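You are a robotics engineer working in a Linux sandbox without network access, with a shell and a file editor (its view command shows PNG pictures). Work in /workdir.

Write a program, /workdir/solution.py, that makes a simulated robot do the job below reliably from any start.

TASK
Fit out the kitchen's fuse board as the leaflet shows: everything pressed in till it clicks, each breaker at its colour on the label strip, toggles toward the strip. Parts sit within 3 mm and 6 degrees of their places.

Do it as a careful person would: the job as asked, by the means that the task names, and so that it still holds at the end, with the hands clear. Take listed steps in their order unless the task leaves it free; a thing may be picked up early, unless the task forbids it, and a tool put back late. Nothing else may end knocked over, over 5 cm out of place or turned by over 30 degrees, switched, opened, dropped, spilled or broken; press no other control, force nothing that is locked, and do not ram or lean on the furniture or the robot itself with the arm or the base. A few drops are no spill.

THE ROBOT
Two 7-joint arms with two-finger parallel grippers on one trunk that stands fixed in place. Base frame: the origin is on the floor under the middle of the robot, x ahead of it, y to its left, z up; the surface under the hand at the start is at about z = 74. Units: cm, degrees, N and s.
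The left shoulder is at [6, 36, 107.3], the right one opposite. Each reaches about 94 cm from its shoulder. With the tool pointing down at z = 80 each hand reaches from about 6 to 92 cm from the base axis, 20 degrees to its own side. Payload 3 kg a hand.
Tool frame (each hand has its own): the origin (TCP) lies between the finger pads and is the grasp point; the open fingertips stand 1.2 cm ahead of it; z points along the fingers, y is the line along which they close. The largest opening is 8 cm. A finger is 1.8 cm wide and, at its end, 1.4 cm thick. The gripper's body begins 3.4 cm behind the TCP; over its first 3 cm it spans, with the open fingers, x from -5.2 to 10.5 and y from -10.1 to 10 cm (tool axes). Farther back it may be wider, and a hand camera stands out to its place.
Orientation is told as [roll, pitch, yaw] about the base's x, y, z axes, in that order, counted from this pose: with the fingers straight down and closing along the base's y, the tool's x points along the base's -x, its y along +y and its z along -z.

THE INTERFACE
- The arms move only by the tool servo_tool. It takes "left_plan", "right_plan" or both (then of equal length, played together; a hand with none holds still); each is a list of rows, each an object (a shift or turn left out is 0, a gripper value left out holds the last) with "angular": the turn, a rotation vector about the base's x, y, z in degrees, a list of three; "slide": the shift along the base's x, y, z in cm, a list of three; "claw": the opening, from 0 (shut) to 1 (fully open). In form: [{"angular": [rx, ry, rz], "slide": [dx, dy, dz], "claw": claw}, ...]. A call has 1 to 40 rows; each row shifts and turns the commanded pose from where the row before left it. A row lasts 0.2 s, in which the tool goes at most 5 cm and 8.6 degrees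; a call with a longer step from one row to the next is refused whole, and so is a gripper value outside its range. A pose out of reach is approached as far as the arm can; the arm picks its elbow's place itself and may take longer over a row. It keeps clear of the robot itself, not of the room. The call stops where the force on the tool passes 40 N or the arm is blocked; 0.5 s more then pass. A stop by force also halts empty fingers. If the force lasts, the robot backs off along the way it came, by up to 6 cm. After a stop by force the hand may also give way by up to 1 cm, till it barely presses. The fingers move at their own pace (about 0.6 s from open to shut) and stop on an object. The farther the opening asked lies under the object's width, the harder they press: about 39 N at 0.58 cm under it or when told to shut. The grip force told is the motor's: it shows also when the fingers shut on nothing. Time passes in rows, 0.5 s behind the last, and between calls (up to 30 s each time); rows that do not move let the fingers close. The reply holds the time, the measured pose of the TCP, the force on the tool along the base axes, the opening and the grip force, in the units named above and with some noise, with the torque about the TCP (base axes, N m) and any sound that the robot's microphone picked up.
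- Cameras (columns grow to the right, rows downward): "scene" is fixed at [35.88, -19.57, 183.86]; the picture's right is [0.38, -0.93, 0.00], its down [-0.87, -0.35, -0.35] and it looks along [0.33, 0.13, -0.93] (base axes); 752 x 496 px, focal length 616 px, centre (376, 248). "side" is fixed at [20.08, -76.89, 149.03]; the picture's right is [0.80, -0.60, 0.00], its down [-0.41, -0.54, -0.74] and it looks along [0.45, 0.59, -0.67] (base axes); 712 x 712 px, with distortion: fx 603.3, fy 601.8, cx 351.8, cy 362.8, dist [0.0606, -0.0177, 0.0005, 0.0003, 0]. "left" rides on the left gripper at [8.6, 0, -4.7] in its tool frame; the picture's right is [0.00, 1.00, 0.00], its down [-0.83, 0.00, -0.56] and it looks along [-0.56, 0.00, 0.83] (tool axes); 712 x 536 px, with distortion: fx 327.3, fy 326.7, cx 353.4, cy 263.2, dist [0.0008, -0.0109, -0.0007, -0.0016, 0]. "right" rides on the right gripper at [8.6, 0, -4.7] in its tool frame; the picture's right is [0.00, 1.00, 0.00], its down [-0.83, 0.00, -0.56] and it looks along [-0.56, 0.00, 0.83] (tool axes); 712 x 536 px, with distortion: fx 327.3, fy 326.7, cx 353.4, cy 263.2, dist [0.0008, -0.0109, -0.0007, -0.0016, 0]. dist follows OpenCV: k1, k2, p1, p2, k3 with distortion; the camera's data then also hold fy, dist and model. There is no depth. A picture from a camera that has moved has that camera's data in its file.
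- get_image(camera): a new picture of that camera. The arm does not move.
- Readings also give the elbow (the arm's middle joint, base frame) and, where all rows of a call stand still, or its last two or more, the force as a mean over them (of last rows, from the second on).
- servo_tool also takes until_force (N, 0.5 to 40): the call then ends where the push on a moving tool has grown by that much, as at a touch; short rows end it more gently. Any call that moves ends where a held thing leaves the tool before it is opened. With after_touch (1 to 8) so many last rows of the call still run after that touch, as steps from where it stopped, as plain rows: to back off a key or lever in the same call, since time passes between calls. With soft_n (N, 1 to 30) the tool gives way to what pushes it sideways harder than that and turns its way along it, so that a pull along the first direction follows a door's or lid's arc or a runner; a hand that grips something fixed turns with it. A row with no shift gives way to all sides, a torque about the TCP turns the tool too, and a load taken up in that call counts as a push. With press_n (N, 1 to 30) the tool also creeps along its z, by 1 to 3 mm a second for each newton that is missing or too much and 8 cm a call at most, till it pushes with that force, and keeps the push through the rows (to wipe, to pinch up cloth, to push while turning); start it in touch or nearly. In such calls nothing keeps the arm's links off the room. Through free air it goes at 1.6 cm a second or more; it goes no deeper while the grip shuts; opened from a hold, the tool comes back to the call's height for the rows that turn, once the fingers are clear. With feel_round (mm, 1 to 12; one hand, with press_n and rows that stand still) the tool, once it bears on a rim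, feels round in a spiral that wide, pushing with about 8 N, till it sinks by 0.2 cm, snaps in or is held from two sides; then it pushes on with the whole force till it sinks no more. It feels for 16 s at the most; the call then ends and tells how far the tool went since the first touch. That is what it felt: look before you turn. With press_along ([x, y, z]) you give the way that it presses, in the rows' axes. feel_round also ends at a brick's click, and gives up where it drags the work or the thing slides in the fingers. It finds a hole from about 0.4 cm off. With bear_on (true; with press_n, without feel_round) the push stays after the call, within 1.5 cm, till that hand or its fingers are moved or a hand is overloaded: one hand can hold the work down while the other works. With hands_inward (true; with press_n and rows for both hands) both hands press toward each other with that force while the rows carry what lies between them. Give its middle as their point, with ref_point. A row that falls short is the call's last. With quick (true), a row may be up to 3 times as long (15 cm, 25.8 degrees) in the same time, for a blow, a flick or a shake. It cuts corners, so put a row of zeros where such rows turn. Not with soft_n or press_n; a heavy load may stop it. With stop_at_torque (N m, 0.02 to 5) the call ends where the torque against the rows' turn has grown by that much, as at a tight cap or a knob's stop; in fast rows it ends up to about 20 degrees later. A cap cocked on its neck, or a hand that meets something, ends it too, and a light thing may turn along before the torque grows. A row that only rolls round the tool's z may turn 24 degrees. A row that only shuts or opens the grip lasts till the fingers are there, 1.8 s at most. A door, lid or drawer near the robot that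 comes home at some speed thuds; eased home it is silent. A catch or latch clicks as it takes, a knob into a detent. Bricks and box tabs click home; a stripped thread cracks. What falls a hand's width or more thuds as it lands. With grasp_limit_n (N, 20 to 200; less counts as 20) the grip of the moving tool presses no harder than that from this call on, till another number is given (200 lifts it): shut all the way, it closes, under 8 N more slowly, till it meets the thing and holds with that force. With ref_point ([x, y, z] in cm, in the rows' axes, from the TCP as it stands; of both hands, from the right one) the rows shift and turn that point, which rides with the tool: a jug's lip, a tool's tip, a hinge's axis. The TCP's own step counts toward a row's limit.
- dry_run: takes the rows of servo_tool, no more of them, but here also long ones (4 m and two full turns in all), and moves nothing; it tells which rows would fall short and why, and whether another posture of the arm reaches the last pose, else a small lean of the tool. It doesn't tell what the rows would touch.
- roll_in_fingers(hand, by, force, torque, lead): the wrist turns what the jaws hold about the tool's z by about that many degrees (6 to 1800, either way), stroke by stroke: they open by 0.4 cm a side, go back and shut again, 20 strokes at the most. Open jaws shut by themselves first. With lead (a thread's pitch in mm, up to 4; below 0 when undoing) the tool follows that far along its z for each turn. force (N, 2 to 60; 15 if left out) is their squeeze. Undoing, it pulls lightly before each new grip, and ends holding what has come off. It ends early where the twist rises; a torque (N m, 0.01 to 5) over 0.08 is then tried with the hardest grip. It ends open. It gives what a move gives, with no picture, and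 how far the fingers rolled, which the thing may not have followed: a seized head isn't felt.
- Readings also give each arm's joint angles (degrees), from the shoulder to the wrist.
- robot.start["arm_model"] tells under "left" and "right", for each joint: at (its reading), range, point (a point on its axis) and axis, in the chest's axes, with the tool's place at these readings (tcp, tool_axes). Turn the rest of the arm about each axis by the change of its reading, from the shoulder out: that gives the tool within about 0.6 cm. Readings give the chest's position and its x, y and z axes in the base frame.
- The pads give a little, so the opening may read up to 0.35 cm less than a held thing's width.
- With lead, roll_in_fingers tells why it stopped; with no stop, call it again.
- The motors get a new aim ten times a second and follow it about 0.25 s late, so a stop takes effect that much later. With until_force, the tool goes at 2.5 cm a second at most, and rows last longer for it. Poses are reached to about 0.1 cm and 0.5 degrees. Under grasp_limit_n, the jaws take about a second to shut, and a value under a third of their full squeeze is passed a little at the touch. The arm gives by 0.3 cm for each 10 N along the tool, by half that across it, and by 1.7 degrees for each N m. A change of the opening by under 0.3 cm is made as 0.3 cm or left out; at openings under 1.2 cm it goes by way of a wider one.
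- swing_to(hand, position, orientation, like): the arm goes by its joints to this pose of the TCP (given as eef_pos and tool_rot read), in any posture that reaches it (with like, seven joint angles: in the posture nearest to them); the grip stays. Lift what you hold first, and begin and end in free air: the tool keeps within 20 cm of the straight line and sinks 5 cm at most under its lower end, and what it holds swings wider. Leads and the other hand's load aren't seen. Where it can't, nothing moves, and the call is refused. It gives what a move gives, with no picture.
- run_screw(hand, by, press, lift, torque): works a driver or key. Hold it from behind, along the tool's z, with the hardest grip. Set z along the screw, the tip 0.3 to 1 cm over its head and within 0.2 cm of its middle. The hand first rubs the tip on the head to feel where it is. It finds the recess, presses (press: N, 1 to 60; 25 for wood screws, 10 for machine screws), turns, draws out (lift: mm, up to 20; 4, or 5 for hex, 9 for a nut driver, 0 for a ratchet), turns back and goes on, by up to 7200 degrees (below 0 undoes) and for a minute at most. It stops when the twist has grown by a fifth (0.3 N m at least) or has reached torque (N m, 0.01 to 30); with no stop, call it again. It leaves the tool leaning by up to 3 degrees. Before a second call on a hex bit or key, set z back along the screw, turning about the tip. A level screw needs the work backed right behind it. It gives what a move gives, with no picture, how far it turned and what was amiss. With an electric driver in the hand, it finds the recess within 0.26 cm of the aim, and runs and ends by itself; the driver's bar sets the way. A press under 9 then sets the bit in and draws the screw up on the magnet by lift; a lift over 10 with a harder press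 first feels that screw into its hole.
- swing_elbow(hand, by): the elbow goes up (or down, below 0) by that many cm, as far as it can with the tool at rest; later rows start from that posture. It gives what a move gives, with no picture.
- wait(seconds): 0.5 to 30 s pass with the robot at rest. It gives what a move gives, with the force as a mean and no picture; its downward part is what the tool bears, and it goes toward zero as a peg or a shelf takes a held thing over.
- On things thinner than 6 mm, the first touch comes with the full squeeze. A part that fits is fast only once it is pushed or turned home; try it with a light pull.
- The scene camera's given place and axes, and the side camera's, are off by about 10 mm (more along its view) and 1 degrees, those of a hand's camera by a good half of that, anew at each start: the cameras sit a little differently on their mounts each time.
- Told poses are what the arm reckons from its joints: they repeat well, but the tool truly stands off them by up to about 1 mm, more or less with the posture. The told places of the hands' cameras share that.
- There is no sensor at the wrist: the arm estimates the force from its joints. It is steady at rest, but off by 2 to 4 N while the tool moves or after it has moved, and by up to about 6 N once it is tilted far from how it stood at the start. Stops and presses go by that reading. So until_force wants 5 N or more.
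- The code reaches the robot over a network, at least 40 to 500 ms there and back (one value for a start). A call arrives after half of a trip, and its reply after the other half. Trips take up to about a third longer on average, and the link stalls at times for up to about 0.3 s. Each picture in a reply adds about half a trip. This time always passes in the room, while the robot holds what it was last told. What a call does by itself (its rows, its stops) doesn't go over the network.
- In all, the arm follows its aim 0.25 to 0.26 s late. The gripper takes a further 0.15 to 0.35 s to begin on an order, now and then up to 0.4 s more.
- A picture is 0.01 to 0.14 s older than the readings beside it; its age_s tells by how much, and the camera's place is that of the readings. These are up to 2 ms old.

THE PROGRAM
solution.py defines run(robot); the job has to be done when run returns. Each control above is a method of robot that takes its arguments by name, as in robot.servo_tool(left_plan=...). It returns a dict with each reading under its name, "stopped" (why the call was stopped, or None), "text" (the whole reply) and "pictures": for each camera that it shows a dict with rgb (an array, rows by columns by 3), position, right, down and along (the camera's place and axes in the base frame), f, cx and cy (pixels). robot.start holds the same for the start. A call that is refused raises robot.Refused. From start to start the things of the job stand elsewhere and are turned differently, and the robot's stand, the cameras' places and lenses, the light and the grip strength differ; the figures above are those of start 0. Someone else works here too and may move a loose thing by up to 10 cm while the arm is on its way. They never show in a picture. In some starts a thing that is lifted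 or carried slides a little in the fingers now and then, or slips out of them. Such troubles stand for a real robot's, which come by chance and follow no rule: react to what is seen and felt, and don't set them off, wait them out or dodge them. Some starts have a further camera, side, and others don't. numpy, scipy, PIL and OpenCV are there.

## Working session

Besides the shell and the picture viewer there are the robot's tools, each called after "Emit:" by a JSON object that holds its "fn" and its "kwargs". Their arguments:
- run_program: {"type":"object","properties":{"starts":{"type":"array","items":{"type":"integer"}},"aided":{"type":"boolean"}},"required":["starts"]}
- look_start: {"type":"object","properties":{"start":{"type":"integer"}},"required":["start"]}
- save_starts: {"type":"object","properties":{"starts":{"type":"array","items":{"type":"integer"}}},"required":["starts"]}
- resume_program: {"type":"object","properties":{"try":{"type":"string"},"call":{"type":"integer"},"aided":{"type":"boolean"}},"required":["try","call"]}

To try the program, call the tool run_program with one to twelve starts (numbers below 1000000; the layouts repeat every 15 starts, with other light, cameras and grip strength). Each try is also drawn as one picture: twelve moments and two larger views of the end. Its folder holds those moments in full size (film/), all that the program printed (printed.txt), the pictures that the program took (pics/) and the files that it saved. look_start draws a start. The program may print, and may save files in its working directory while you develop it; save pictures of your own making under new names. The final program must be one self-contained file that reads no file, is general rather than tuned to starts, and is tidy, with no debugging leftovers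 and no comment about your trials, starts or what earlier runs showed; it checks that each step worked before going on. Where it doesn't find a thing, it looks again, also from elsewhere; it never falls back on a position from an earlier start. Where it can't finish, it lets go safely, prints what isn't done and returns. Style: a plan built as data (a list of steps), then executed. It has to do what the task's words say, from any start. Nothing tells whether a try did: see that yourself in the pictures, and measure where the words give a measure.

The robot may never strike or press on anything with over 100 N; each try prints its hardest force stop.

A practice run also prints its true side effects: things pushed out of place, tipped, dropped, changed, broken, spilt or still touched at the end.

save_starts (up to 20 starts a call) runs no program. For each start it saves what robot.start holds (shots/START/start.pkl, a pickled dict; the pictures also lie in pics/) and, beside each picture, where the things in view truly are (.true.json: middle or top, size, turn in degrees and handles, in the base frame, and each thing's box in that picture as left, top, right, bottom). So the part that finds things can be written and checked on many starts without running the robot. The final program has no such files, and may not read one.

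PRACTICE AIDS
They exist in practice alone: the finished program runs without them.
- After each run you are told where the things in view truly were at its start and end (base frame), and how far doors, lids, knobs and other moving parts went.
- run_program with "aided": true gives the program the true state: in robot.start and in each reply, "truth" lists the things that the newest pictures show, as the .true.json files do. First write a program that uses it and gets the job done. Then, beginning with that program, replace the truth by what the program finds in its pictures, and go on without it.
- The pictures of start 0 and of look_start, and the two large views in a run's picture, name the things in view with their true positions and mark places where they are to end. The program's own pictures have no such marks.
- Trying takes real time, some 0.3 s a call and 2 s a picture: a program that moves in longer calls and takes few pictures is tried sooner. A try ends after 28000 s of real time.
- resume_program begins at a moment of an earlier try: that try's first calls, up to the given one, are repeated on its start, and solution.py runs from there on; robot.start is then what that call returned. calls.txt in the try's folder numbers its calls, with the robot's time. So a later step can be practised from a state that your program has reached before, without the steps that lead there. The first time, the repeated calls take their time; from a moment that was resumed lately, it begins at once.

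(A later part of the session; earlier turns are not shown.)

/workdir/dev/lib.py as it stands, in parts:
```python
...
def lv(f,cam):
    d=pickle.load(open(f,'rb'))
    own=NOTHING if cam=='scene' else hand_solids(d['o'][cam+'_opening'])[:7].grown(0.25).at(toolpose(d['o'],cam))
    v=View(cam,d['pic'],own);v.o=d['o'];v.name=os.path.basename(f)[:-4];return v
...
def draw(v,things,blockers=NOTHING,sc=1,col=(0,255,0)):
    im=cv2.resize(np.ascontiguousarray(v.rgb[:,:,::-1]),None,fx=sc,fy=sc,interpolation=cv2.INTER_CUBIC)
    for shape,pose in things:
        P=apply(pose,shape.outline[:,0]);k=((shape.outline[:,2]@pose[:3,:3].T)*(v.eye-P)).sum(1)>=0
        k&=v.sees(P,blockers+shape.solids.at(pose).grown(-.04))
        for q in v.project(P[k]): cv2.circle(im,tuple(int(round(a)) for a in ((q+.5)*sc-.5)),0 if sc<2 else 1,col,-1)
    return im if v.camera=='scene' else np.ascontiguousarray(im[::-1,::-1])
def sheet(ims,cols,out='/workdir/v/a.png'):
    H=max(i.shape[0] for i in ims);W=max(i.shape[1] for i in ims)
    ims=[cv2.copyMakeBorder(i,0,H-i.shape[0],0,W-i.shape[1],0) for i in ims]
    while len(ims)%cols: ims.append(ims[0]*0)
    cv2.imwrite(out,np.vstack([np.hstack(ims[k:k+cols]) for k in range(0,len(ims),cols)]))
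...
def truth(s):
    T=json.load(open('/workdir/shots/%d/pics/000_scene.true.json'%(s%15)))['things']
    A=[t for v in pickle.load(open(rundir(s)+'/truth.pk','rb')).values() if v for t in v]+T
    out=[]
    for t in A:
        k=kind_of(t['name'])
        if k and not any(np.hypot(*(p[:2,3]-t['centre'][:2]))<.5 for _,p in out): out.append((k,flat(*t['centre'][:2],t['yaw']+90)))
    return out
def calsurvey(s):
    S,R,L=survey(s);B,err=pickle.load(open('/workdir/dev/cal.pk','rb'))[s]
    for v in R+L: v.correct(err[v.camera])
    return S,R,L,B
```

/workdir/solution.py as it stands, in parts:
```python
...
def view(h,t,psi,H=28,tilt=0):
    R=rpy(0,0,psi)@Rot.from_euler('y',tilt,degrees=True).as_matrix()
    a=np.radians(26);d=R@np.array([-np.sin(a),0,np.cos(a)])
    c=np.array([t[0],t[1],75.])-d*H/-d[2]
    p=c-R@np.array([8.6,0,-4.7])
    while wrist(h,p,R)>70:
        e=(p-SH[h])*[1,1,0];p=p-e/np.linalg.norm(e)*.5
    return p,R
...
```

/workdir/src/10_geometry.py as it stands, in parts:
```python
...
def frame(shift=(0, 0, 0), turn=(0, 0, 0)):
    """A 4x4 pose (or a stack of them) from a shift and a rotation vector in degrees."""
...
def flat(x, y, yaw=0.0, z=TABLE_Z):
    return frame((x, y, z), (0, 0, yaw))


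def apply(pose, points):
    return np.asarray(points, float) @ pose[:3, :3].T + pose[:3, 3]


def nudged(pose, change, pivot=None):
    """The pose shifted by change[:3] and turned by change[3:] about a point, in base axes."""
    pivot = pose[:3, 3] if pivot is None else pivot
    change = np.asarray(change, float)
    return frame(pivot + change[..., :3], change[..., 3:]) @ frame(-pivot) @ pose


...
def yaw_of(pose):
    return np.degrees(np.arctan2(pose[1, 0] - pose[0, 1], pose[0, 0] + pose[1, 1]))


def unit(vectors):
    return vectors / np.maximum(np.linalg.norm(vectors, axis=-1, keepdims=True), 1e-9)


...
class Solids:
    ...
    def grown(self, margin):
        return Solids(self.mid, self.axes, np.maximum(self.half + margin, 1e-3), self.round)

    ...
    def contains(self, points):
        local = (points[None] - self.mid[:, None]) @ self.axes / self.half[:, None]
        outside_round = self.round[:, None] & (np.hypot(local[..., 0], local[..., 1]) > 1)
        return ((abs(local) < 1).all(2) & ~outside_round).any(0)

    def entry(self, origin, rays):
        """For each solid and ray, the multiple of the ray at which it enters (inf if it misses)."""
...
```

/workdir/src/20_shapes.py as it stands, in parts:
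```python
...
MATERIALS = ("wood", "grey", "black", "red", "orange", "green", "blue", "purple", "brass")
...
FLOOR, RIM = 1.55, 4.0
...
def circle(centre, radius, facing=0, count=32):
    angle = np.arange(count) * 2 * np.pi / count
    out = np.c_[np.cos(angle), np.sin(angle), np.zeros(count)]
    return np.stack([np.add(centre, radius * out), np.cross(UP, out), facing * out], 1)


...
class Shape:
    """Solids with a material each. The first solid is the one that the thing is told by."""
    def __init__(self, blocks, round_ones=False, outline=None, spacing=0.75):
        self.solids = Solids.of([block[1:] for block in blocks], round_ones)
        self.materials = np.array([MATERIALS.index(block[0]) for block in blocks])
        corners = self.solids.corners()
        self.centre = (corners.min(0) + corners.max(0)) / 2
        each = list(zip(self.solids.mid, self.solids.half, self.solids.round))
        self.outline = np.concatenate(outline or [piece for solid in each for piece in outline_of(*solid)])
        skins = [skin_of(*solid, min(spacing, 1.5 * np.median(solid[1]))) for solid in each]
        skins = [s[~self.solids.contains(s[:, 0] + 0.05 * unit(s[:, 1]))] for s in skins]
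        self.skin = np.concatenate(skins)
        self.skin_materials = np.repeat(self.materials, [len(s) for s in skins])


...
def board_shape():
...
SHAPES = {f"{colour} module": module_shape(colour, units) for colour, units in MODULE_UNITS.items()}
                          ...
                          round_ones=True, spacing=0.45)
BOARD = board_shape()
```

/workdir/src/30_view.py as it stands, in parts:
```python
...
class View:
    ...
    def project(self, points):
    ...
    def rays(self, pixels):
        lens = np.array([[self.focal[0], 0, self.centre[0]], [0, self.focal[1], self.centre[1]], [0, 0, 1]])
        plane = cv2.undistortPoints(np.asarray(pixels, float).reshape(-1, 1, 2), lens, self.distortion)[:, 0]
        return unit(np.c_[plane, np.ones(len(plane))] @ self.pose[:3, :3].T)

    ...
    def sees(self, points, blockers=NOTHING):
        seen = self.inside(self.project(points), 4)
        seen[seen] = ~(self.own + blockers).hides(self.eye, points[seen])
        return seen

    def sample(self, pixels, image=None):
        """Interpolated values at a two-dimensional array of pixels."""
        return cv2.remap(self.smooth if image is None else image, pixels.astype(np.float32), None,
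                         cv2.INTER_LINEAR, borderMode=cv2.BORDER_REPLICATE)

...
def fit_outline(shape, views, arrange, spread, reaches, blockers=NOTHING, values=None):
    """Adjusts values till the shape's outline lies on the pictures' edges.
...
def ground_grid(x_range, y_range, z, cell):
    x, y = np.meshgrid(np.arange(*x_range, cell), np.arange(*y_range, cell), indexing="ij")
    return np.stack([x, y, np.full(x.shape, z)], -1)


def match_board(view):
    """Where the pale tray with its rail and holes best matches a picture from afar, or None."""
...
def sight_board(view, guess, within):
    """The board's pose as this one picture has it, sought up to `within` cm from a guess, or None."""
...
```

```bash
cd /workdir/src && python3 - <<'E'
s=open('20_shapes.py').read()
s=s.replace("BOARD = board_shape()\n","""BOARD = board_shape()
LEAFLET = Shape([("grey", 0, 0.3, -20.2, 20.2, 0, 31.5)], spacing=2.0)
LEAFLET_LEAN = frame(turn=(0, 25, 0))
""")
s=s.replace("min(spacing, 1.5 * np.median(solid[1]))","min(spacing, 1.5 * np.median(solid[1]))")
open('20_shapes.py','w').write(s)
E
cat > 40_find.py <<'E'
# ------------------------------------------------------------ finding things

# Material, then mean and spread of (redness, yellowness, lightness) as logarithms relative to the tray's floor.
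COLOURS = (("grey", (0.06, 0.09, -0.7), (0.04, 0.05, 0.2)), ("grey", (0, -0.01, -0.2), (0.025, 0.04, 0.25)),
           ("black", (0.06, 0.07, -1.5), (0.06, 0.08, 0.25)), ("black", (0, -0.03, -1.1), (0.03, 0.04, 0.2)),
           ("red", (0.85, 0.5, -0.35), (0.2, 0.13, 0.3)), ("orange", (0.5, 0.95, -0.3), (0.08, 0.22, 0.3)),
           ("green", (-0.5, 0.2, -0.8), (0.18, 0.14, 0.35)), ("blue", (-0.22, -0.52, -0.8), (0.1, 0.18, 0.35)),
           ("purple", (0.3, -0.38, -0.55), (0.08, 0.1, 0.35)), ("brass", (0.1, 0.6, -0.7), (0.12, 0.3, 0.3)))
RESTS = frame(turn=[(0, 0, 0), (90, 0, 0), (-90, 0, 0), (0, 90, 0), (0, -90, 0), (180, 0, 0)])
HALF_TURN = frame(turn=(0, 0, 180))


@dataclass(eq=False)
class Part:
    kind: str
    pose: np.ndarray
    quality: float = 1.0

    @property
    def shape(self):
        return SHAPES[self.kind]

    @property
    def solids(self):
        return self.shape.solids.at(self.pose)

    @property
    def centre(self):
        return apply(self.pose, self.shape.centre)

    @property
    def standing(self):
        """Upright on the table."""
        return self.pose[2, 2] > 0.995 and abs(self.pose[2, 3] - TABLE_Z) < 0.25


def solids_of(parts):
    return sum((part.solids for part in parts), NOTHING)


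def hues(rgb, white):
    red, green, blue = np.moveaxis(np.log(rgb / white + 0.03), -1, 0)
    return np.stack([red - green, (red + green) / 2 - blue, np.maximum(np.maximum(red, green), blue)], -1)


def learn_palette(views, board):
    """One camera's colours of the tray's floor and of the table around it."""
    def typical(local):
        points = apply(board, local.reshape(-1, 3))
        seen = [view.project(points)[view.sees(points, BOARD.solids.at(board))] for view in views]
        return np.median(np.concatenate([view.sample(pixels[None])[0] for view, pixels in zip(views, seen) if len(pixels)]), 0)

    return typical(ground_grid((0, 7), (-14, 14), FLOOR + 0.05, 0.5)), typical(ground_grid((-17, 15), (-45, 45), 0, 1.0))


def material_chances(rgb, palette):
    """For each material, how likely each colour is to be of it."""
    white, table = palette
    colour = hues(rgb, white).astype(np.float32)
    chances = np.zeros((len(MATERIALS),) + colour.shape[:-1], np.float32)
    for name, mean, spread in COLOURS + (("wood", hues(table, white) - (0, 0, 0.1), (0.03, 0.05, 0.28)),):
        distance = (((colour - np.float32(mean)) / np.float32(spread)) ** 2) @ np.ones(3, np.float32)
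        chances[MATERIALS.index(name)] += (1 + distance / 6) ** -4.5 / np.prod(spread)
    return chances / (chances.sum(0) + 0.2)


class Evidence:
    """A picture's materials through an ideal lens, and what the things found so far explain of them."""

    def __init__(self, view, palette):
        stride = 1 if view.camera == "scene" else 2
        self.view, self.eye = view, view.eye
        self.width, self.height = view.size // stride
        lens = np.diag([*view.focal / stride, 1])
        lens[:2, 2] = view.centre / stride
        self.focal = lens[0, 0]
        self.matrix = lens @ np.linalg.inv(view.pose)[:3]
        v, u = np.indices((self.height, self.width))
        self.rays = (np.stack([u, v, np.ones_like(u)], -1) @ np.linalg.inv(self.matrix[:, :3]).T).astype(np.float32)
        self.chances = material_chances(view.sample(view.project(self.eye + self.rays)), palette)
        self.explained = self.chances[0].copy()
        self.depth = np.full(u.shape, 1e3, np.float32)
        self.depth[[0, -1]] = self.depth[:, [0, -1]] = 0
        self.explain(view.own)

    def explain(self, solids, materials=None):
        """Draws known solids in. Without materials, they account for whatever is seen there."""
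        for i in range(len(solids.mid)):
            corners = solids[[i]].corners() @ self.matrix[:, :3].T + self.matrix[:, 3]
            if corners[:, 2].max() < 1:
                continue
            pixels = corners[:, :2] / np.maximum(corners[:, 2:], 0.01)
            (u0, v0), (u1, v1) = np.clip([pixels.min(0), pixels.max(0) + 2], 0, 1e4).astype(int)
            patch = np.s_[v0:v1, u0:u1]
            depth = solids[[i]].entry(self.eye, self.rays[patch].reshape(-1, 3)).reshape(self.depth[patch].shape)
            nearer = depth < self.depth[patch]
            self.depth[patch][nearer] = depth[nearer]
            self.explained[patch][nearer] = 1 if materials is None else self.chances[materials[i]][patch][nearer]

    def look_up(self, projected, materials):
        """For points as (u * depth, v * depth, depth): the gain if they were of these materials, and if they show."""
        depth = np.maximum(projected[2], 0.01)
        u = np.clip(projected[0] / depth + 0.5, 0, self.width - 1).astype(np.int32)
        v = np.clip(projected[1] / depth + 0.5, 0, self.height - 1).astype(np.int32)
        index = v * self.width + u
        gain = self.chances.take(index + materials * self.depth.size) - self.explained.take(index)
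        return gain, (depth < self.depth.take(index) + 0.3) & (depth > 1)

    def weight(self, point):
        return min(1.0, self.focal / np.linalg.norm(point - self.eye) / 6) ** 2


def agreement(shape, poses, evidence, every=1):
    """For each pose, how much better the pictures are explained with the shape there (-1 to 1)."""
    points, normals = np.float32(shape.skin[::every].transpose(1, 2, 0))
    total, area = 0.0, 1e-3
    for seen in evidence:
        matrices = np.float32(seen.matrix @ poses).transpose(1, 0, 2)
        gain, shows = seen.look_up(matrices[..., :3] @ points + matrices[..., 3:], shape.skin_materials[::every])
        toward = unit(np.einsum("nij,ni->nj", poses[:, :3, :3], seen.eye - poses[:, :3, 3]) - shape.centre)
        facing = np.maximum(np.float32(toward) @ normals, 0) * np.float32(seen.weight(poses[0, :3, 3]))
        total = total + (facing * shows * gain).sum(1)
        area = area + (facing * (0.2 + 0.8 * shows)).sum(1)
    return total / area


def best_views(evidence, point, count):
    def worth(seen):
        around = point + 1.5 * CORNERS
        return seen.weight(point) * seen.look_up(seen.matrix @ np.c_[around, np.ones(8)].T, 0)[1].mean()

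    return [seen for seen in sorted(evidence, key=worth, reverse=True)[:count] if worth(seen) > 0]


def votes(evidence, points, material):
    """How strongly the pictures agree that something unexplained of this material is at each point."""
    total, weight = 0.0, 0.15
    for seen in evidence:
        projected = np.float32(seen.matrix[:, :3]) @ np.float32(points.T) + np.float32(seen.matrix[:, 3:])
        gain, shows = seen.look_up(projected, material)
        share = shows * np.minimum(1, seen.focal / np.maximum(projected[2], 1) / 6) ** 2
        total, weight = total + share * gain, weight + share
    return total / weight


def on_table(shape, poses):
    """The poses lowered or raised till the shape rests on the table."""
    lying = abs(poses[:, 2, :3]) * shape.solids.half[:, None]
    drop = np.where(shape.solids.round[:, None], np.hypot(lying[..., 0], lying[..., 1]) + lying[..., 2], lying.sum(2))
    rested = poses.copy()
    rested[:, 2, 3] = TABLE_Z - (shape.solids.mid @ poses[:, 2, :3].T - drop).min(0)
    return rested


def climb(shape, poses, evidence, spread, rng, rounds=6, keep=20):
    """Random hill climbing from the best of many poses; returns the poses reached, best first."""
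    merit = agreement(shape, poses, evidence, 2)
    poses = poses[np.argsort(-merit)[:keep]]
    for size in np.geomspace(1, 0.2, rounds):
        changes = rng.normal(size=(len(poses), 24, 6)) * spread * size * (np.arange(24) > 0)[:, None]
        trials = nudged(poses[:, None], changes, (poses[:, :3, :3] @ shape.centre + poses[:, :3, 3])[:, None])
        merit = agreement(shape, trials.reshape(-1, 4, 4), evidence).reshape(len(poses), -1)
        poses = trials[np.arange(len(poses)), merit.argmax(1)][np.argsort(-merit.max(1))][:max(4, len(poses) * 3 // 4)]
    return poses


def refine(shape, pose, views, blockers, spread, reaches=(0.5, 0.3, 0.2, 0.15)):
    """The pose fitted to the pictures' edges, and the share of the outline that was found."""
    pivot = apply(pose, shape.centre)
    values, share = fit_outline(shape, views, lambda v: nudged(pose, v, pivot), np.maximum(spread, 1e-4), reaches, blockers)
    return nudged(pose, values, pivot), share


def find_table(evidence, board):
    """Points of the table top on a grid, and each one's distance from the table's edge."""
    grid = ground_grid((30, 125), (-100, 100), TABLE_Z, 0.5)
    wood = np.zeros(grid.shape[:2])
    count = np.full(grid.shape[:2], 0.01)
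    for seen in evidence:
        projected = seen.matrix[:, :3] @ grid.reshape(-1, 3).T + seen.matrix[:, 3:]
        gain, shows = (values.reshape(wood.shape) for values in seen.look_up(projected, len(MATERIALS) - 1))
        wood, count = wood - shows * gain, count + shows
    return grid, wood / count

E
cat > ../dev/t_ev.py <<'E'
exec(open('/workdir/dev/lib.py').read())
PAL=np.array([(120,160,200),(230,230,230),(20,20,20),(0,0,255),(0,128,255),(0,170,0),(255,80,0),(200,0,160),(0,220,220)],float)
ims=[]
for s in (32,36,43):
    S,R,L,B=calsurvey(s)
    p=sight_board(S,B,4.8);S.pose=B@np.linalg.inv(p)@S.told
    pal={'scene':learn_palette([S],B),'right':learn_palette(R,B),'left':learn_palette(L,B)}
    for v in (S,R[1],L[2]):
        t=time.time();e=Evidence(v,pal[v.camera]);t1=time.time();e.explain(BOARD.solids.at(B),BOARD.materials);print(t1-t,time.time()-t1)
        im=np.einsum('mhw,mc->hwc',e.chances,PAL)+(1-e.chances.sum(0))[...,None]*[255,255,0]
        im[e.depth<20]*=.5
        ims.append(cv2.resize(im.astype(np.uint8),(640,460)))
sheet(ims,3)
E
cd ../dev; python3 t_ev.py
```

```text
0.1274402141571045 0.008485555648803711
0.02831721305847168 0.0030879974365234375
0.02743363380432129 0.0023703575134277344
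0.08244037628173828 0.008794784545898438
0.026546001434326172 0.0033249855041503906
0.02708148956298828 0.0021486282348632812
0.08287811279296875 0.011061668395996094
0.028726577758789062 0.0029981136322021484
0.02823781967163086 0.007521629333496094
```

View /workdir/v/a.png

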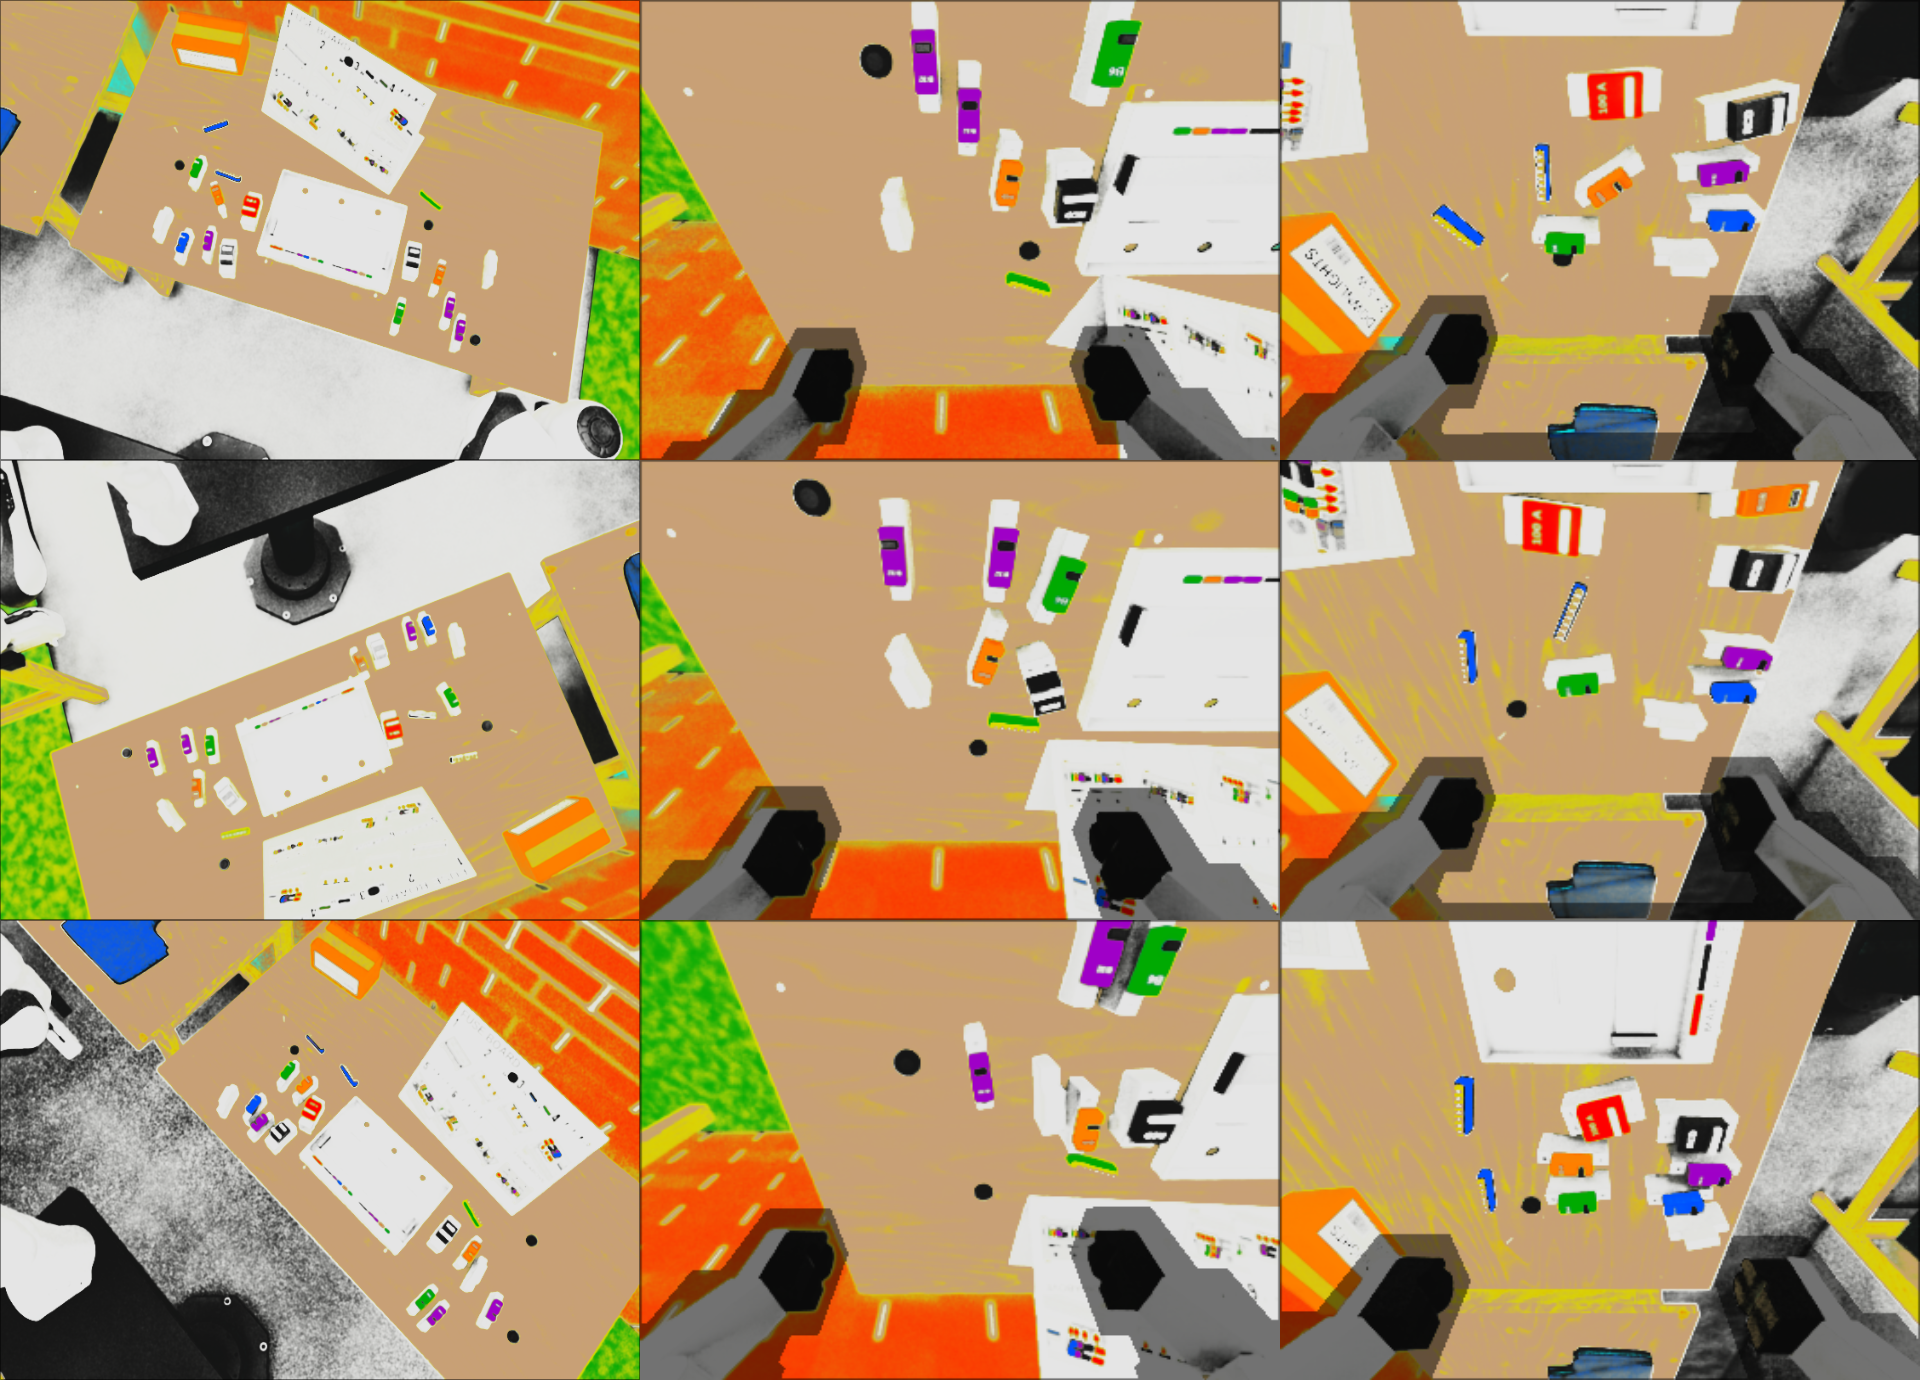

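```bash
cd /workdir/src && python3 - <<'E'
s=open('40_find.py').read()
s=s.replace('("brass", (0.1, 0.6, -0.7), (0.12, 0.3, 0.3))','("brass", (0.1, 0.8, -0.7), (0.2, 0.25, 0.4))')
s=s.replace('hues(table, white) - (0, 0, 0.1), (0.03, 0.05, 0.28)','hues(table, white) + (0.01, 0.02, -0.1), (0.04, 0.06, 0.28)')
i=s.index('    def look_up(');j=s.index('def on_table(')
s=s[:i]+'''    def locate(self, projected):
        """Flat pixel indices of points given as (u * depth, v * depth, depth), and whether they show."""
        depth = np.maximum(projected[2], 0.01)
        u = np.clip(projected[0] / depth + 0.5, 0, self.width - 1).astype(np.int32)
        v = np.clip(projected[1] / depth + 0.5, 0, self.height - 1).astype(np.int32)
        index = v * self.width + u
        return index, (depth < self.depth.take(index) + 0.3) & (depth > 1)

    def gain(self, index, materials):
        return self.chances.take(index + materials * self.depth.size) - self.explained.take(index)

    def weigh(self, points):
        """Flat pixel indices of points, and how much this picture counts there."""
        projected = np.float32(self.matrix[:, :3]) @ np.float32(points.T) + np.float32(self.matrix[:, 3:])
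        index, shows = self.locate(projected)
        return index, shows * np.minimum(1, self.focal / np.maximum(projected[2], 1) / 6) ** 2


def agreement(shape, poses, evidence, every=1):
    """For each pose, how much better the pictures are explained with the shape there (-1 to 1)."""
    points, normals = np.float32(shape.skin[::every].transpose(1, 2, 0))
    total, area = 0.0, 1e-3
    for seen in evidence:
        matrices = np.float32(seen.matrix @ poses).transpose(1, 0, 2)
        index, shows = seen.locate(matrices[..., :3] @ points + matrices[..., 3:])
        toward = np.einsum("nij,ni->nj", poses[:, :3, :3], seen.eye - poses[:, :3, 3]) - shape.centre
        weight = min(1, seen.focal / np.linalg.norm(toward[0]) / 6) ** 2
        facing = np.maximum(np.float32(weight * unit(toward)) @ normals, 0)
        total = total + (facing * shows * seen.gain(index, shape.skin_materials[::every])).sum(1)
        area = area + 0.2 * facing.sum(1) + 0.8 * (facing * shows).sum(1)
    return total / area


def votes(evidence, points, value):
    """The pictures' weighted mean of value(picture, pixel indices) at each of a grid of points."""
    total, weights = 0.0, 0.15
    for seen in evidence:
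        index, weight = seen.weigh(points.reshape(-1, 3))
        total, weights = total + weight * value(seen, index), weights + weight
    return (total / weights).reshape(points.shape[:-1])


'''+s[j:]
i=s.index('def find_table(')
s=s[:i]+'''def find_table(evidence, board):
    """A grid over the table top, and each point's distance from the table's edge."""
    grid = ground_grid((30, 125), (-100, 100), TABLE_Z, 0.5)
    wood = votes(evidence, grid, lambda seen, index: seen.chances[0].take(index)) > 0.4
    wood |= BOARD.solids.at(board).grown(2).contains(grid.reshape(-1, 3)).reshape(wood.shape)
    wood = ndimage.binary_opening(ndimage.binary_fill_holes(wood), np.ones((11, 11)))
    labels, _ = ndimage.label(wood)
    top = labels == labels.flat[np.linalg.norm(grid - board[:3, 3], axis=2).argmin()]
    margin = 0.5 * ndimage.distance_transform_edt(ndimage.binary_closing(top, np.ones((25, 25))) | top)
    rows, columns = (np.flatnonzero(margin.any(axis)) for axis in (1, 0))
    crop = np.s_[rows[0]:rows[-1] + 1, columns[0]:columns[-1] + 1]
    return grid[crop], margin[crop]


def find_leaflet(evidence, board, rng):
    """The solids of the leaflet that leans behind the board."""
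    changes = rng.uniform((8, -30, 0, 0, 0, -40), (35, 30, 0, 0, 0, 40), (4000, 6))
    pose = climb(LEAFLET, nudged(board, changes) @ LEAFLET_LEAN, evidence, (2, 2, 0, 0, 0, 4), rng)[0]
    pose, _ = refine(LEAFLET, pose, [seen.view for seen in evidence], NOTHING, (1, 1, 0.1, 0.5, 0.5, 2), (2, 1.5, 1, 0.6, 0.4))
    return LEAFLET.solids.at(pose) if agreement(LEAFLET, pose[None], evidence)[0] > 0.3 else NOTHING


def settle(part, evidence, blockers, spread):
    """Fits a part to the edges and turns it the way round that the pictures show."""
    views = [seen.view for seen in evidence if seen.view.camera != "scene"] or [evidence[0].view]
    options = []
    for start in (part.pose, part.pose @ HALF_TURN):
        pose, share = refine(part.shape, start, views, blockers, spread)
        options.append(Part(part.kind, pose, agreement(part.shape, pose[None], evidence)[0]))
        options[-1].share = share
    return max(options, key=lambda option: option.quality)


def best_views(evidence, point, count=5):
    worth = [seen.weigh(point + 1.5 * CORNERS)[1].mean() for seen in evidence]
    return [evidence[i] for i in np.argsort(worth)[::-1][:count] if worth[i] > 0]


def find_part(kind, evidence, table, blockers, rng, standing):
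    """The best match for a part of this kind: one standing on the table, or else one lying anyhow."""
    shape, (grid, margin) = SHAPES[kind], table
    key = shape.solids.mid[0]
    points = grid + np.reshape([key[2]] if standing else np.arange(0.8, 11, 1.0), (-1, 1, 1, 1)) * UP
    heat = votes(evidence, points, lambda seen, index: seen.gain(index, shape.materials[0]))
    heat = ndimage.gaussian_filter(heat, (0, 1, 1)) * (margin > 0)
    found = []
    for _ in range(3):
        peak = points.reshape(-1, 3)[heat.argmax()]
        if heat.max() < 0.15:
            break
        heat[np.linalg.norm(points - peak, axis=-1) < 4] = 0
        count = 800 if standing else 6000
        poses = frame(turn=rng.uniform(-180, 180, (count, 1)) * UP)
        if not standing:
            leans = rng.normal(size=(count, 3)) * rng.choice((0, 25), (count, 1))
            poses = frame(turn=leans) @ poses @ RESTS[rng.integers(len(RESTS), size=count)]
        poses[:, :3, 3] = peak + rng.normal(size=(count, 3)) * 0.7 - poses[:, :3, :3] @ key
        spread = np.array((0.6, 0.6, 0, 0, 0, 10) if standing else (0.6, 0.6, 0.6, 10, 10, 10))
        near = best_views(evidence, peak)
        poses = climb(shape, on_table(shape, poses) if standing else poses, near, spread, rng,
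                      *((5, 8) if standing else (10, 40)))
        found.append(settle(Part(kind, poses[0]), near, blockers, spread / 2))
    return max(found, key=lambda part: part.quality, default=Part(kind, np.eye(4), 0.0))

'''
open('40_find.py','w').write(s)
E
sed -i 's/\[:7\].grown(0.25)/[:6].grown(0.2)/' ../dev/lib.py
cat > ../dev/t_find.py <<'E'
exec(open('/workdir/dev/lib.py').read())
KIT=['red module']+['purple module']*3+['blue module']+['orange module']*2+['green module']*2+['black module']*2+['white module']*2+['green bar']+['blue bar']*2+['grommet']*3
rng=np.random.default_rng(0);ims=[];out={}
for s in map(int,sys.argv[1:]):
    S,R,L,B=calsurvey(s);t=time.time()
    p=sight_board(S,B,4.8)
    if p is None: p=match_board(S)
    S.pose=B@np.linalg.inv(p)@S.told
    pal={'scene':learn_palette([S],B),'right':learn_palette(R,B),'left':learn_palette(L,B)}
    E=[Evidence(v,pal[v.camera]) for v in [S]+R+L]
    for e in E: e.explain(BOARD.solids.at(B),BOARD.materials)
    leaf=find_leaflet(E,B,rng)
    for e in E: e.explain(leaf.grown(.5))
    table=find_table(E,B);t1=time.time();parts=[];T=truth(s);o=[]
    for k in KIT:
        p=find_part(k,E,table,BOARD.solids.at(B)+solids_of(parts).grown(.15),rng,True)
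        if p.quality>.3:
            parts.append(p)
            for e in E: e.explain(p.solids,p.shape.materials)
        c=[(np.linalg.norm(P[:3,3]-p.pose[:3,3]),(yaw_of(p.pose)-yaw_of(P)+180)%360-180) for kk,P in T if kk==k]
        d,a=min(c)
        if k=='grommet': a=0
        if 'bar' in k or 'white' in k: a=(a+90)%180-90
        o.append('%s %.2f/%.2f'%(k[:3],p.quality,getattr(p,'share',0))+('' if d>15 else ' BAD %.2f %.1f'%(d,a) if d>.3 or abs(a)>2 else ''))
    x=[find_part(k,E,table,NOTHING,rng,True).quality for k in SHAPES]
    print(s,'t %.1f %.1f'%(t1-t,time.time()-t1),leaf.mid,leaf.axes[:,:,2],'ghost',np.round(x,1));print('   ',*o,sep=' | ')
    out[s]=([(p.kind,p.pose) for p in parts],leaf.mid,leaf.axes,table)
    im=draw(S,[(p.shape,p.pose) for p in parts])
    for q in S.project(leaf.corners()): cv2.circle(im,tuple(q.astype(int)),3,(0,0,255),-1)
    for q in S.project(table[0][(table[1]>0)&(table[1]<.6)]): cv2.circle(im,tuple(q.astype(int)),0,(255,0,255),-1)
    ims.append(cv2.resize(im,(600,396),interpolation=cv2.INTER_AREA))
sheet(ims,3)
if len(out)>10: pickle.dump(out,open('found.pk','wb'))
E
cd ../dev; python3 t_find.py $(seq 30 43)
```

```text
Traceback (most recent call last):
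  File "/workdir/dev/t_find.py", line 12, in <module>
    leaf=find_leaflet(E,B,rng)
  File "/workdir/src/40_find.py", line 187, in find_leaflet
    pose = climb(LEAFLET, nudged(board, changes) @ LEAFLET_LEAN, evidence, (2, 2, 0, 0, 0, 4), rng)[0]
           ~~~~~^^^^^^^^^^^^^^^^^^^^^^^^^^^^^^^^^^^^^^^^^^^^^^^^^^^^^^^^^^^^^^^^^^^^^^^^^^^^^^^^^^^
  File "/workdir/src/40_find.py", line 157, in climb
    trials = nudged(poses[:, None], changes, (poses[:, :3, :3] @ shape.centre + poses[:, :3, 3])[:, None])
  File "/workdir/src/10_geometry.py", line 38, in nudged
    return frame(pivot + change[..., :3], change[..., 3:]) @ frame(-pivot) @ pose
           ~~~~~^^^^^^^^^^^^^^^^^^^^^^^^^^^^^^^^^^^^^^^^^^
  File "/workdir/src/10_geometry.py", line 21, in frame
    pose[..., :3, :3] = Rotation.from_rotvec(np.radians(turn)).as_matrix()
                        ~~~~~~~~~~~~~~~~~~~~^^^^^^^^^^^^^^^^^^
  File "scipy/spatial/transform/_rotation.pyx", line 1280, in scipy.spatial.transform._rotation.Rotation.from_rotvec
ValueError: Expected `rot_vec` to have shape (3,) or (N, 3), got (20, 24, 3)
```

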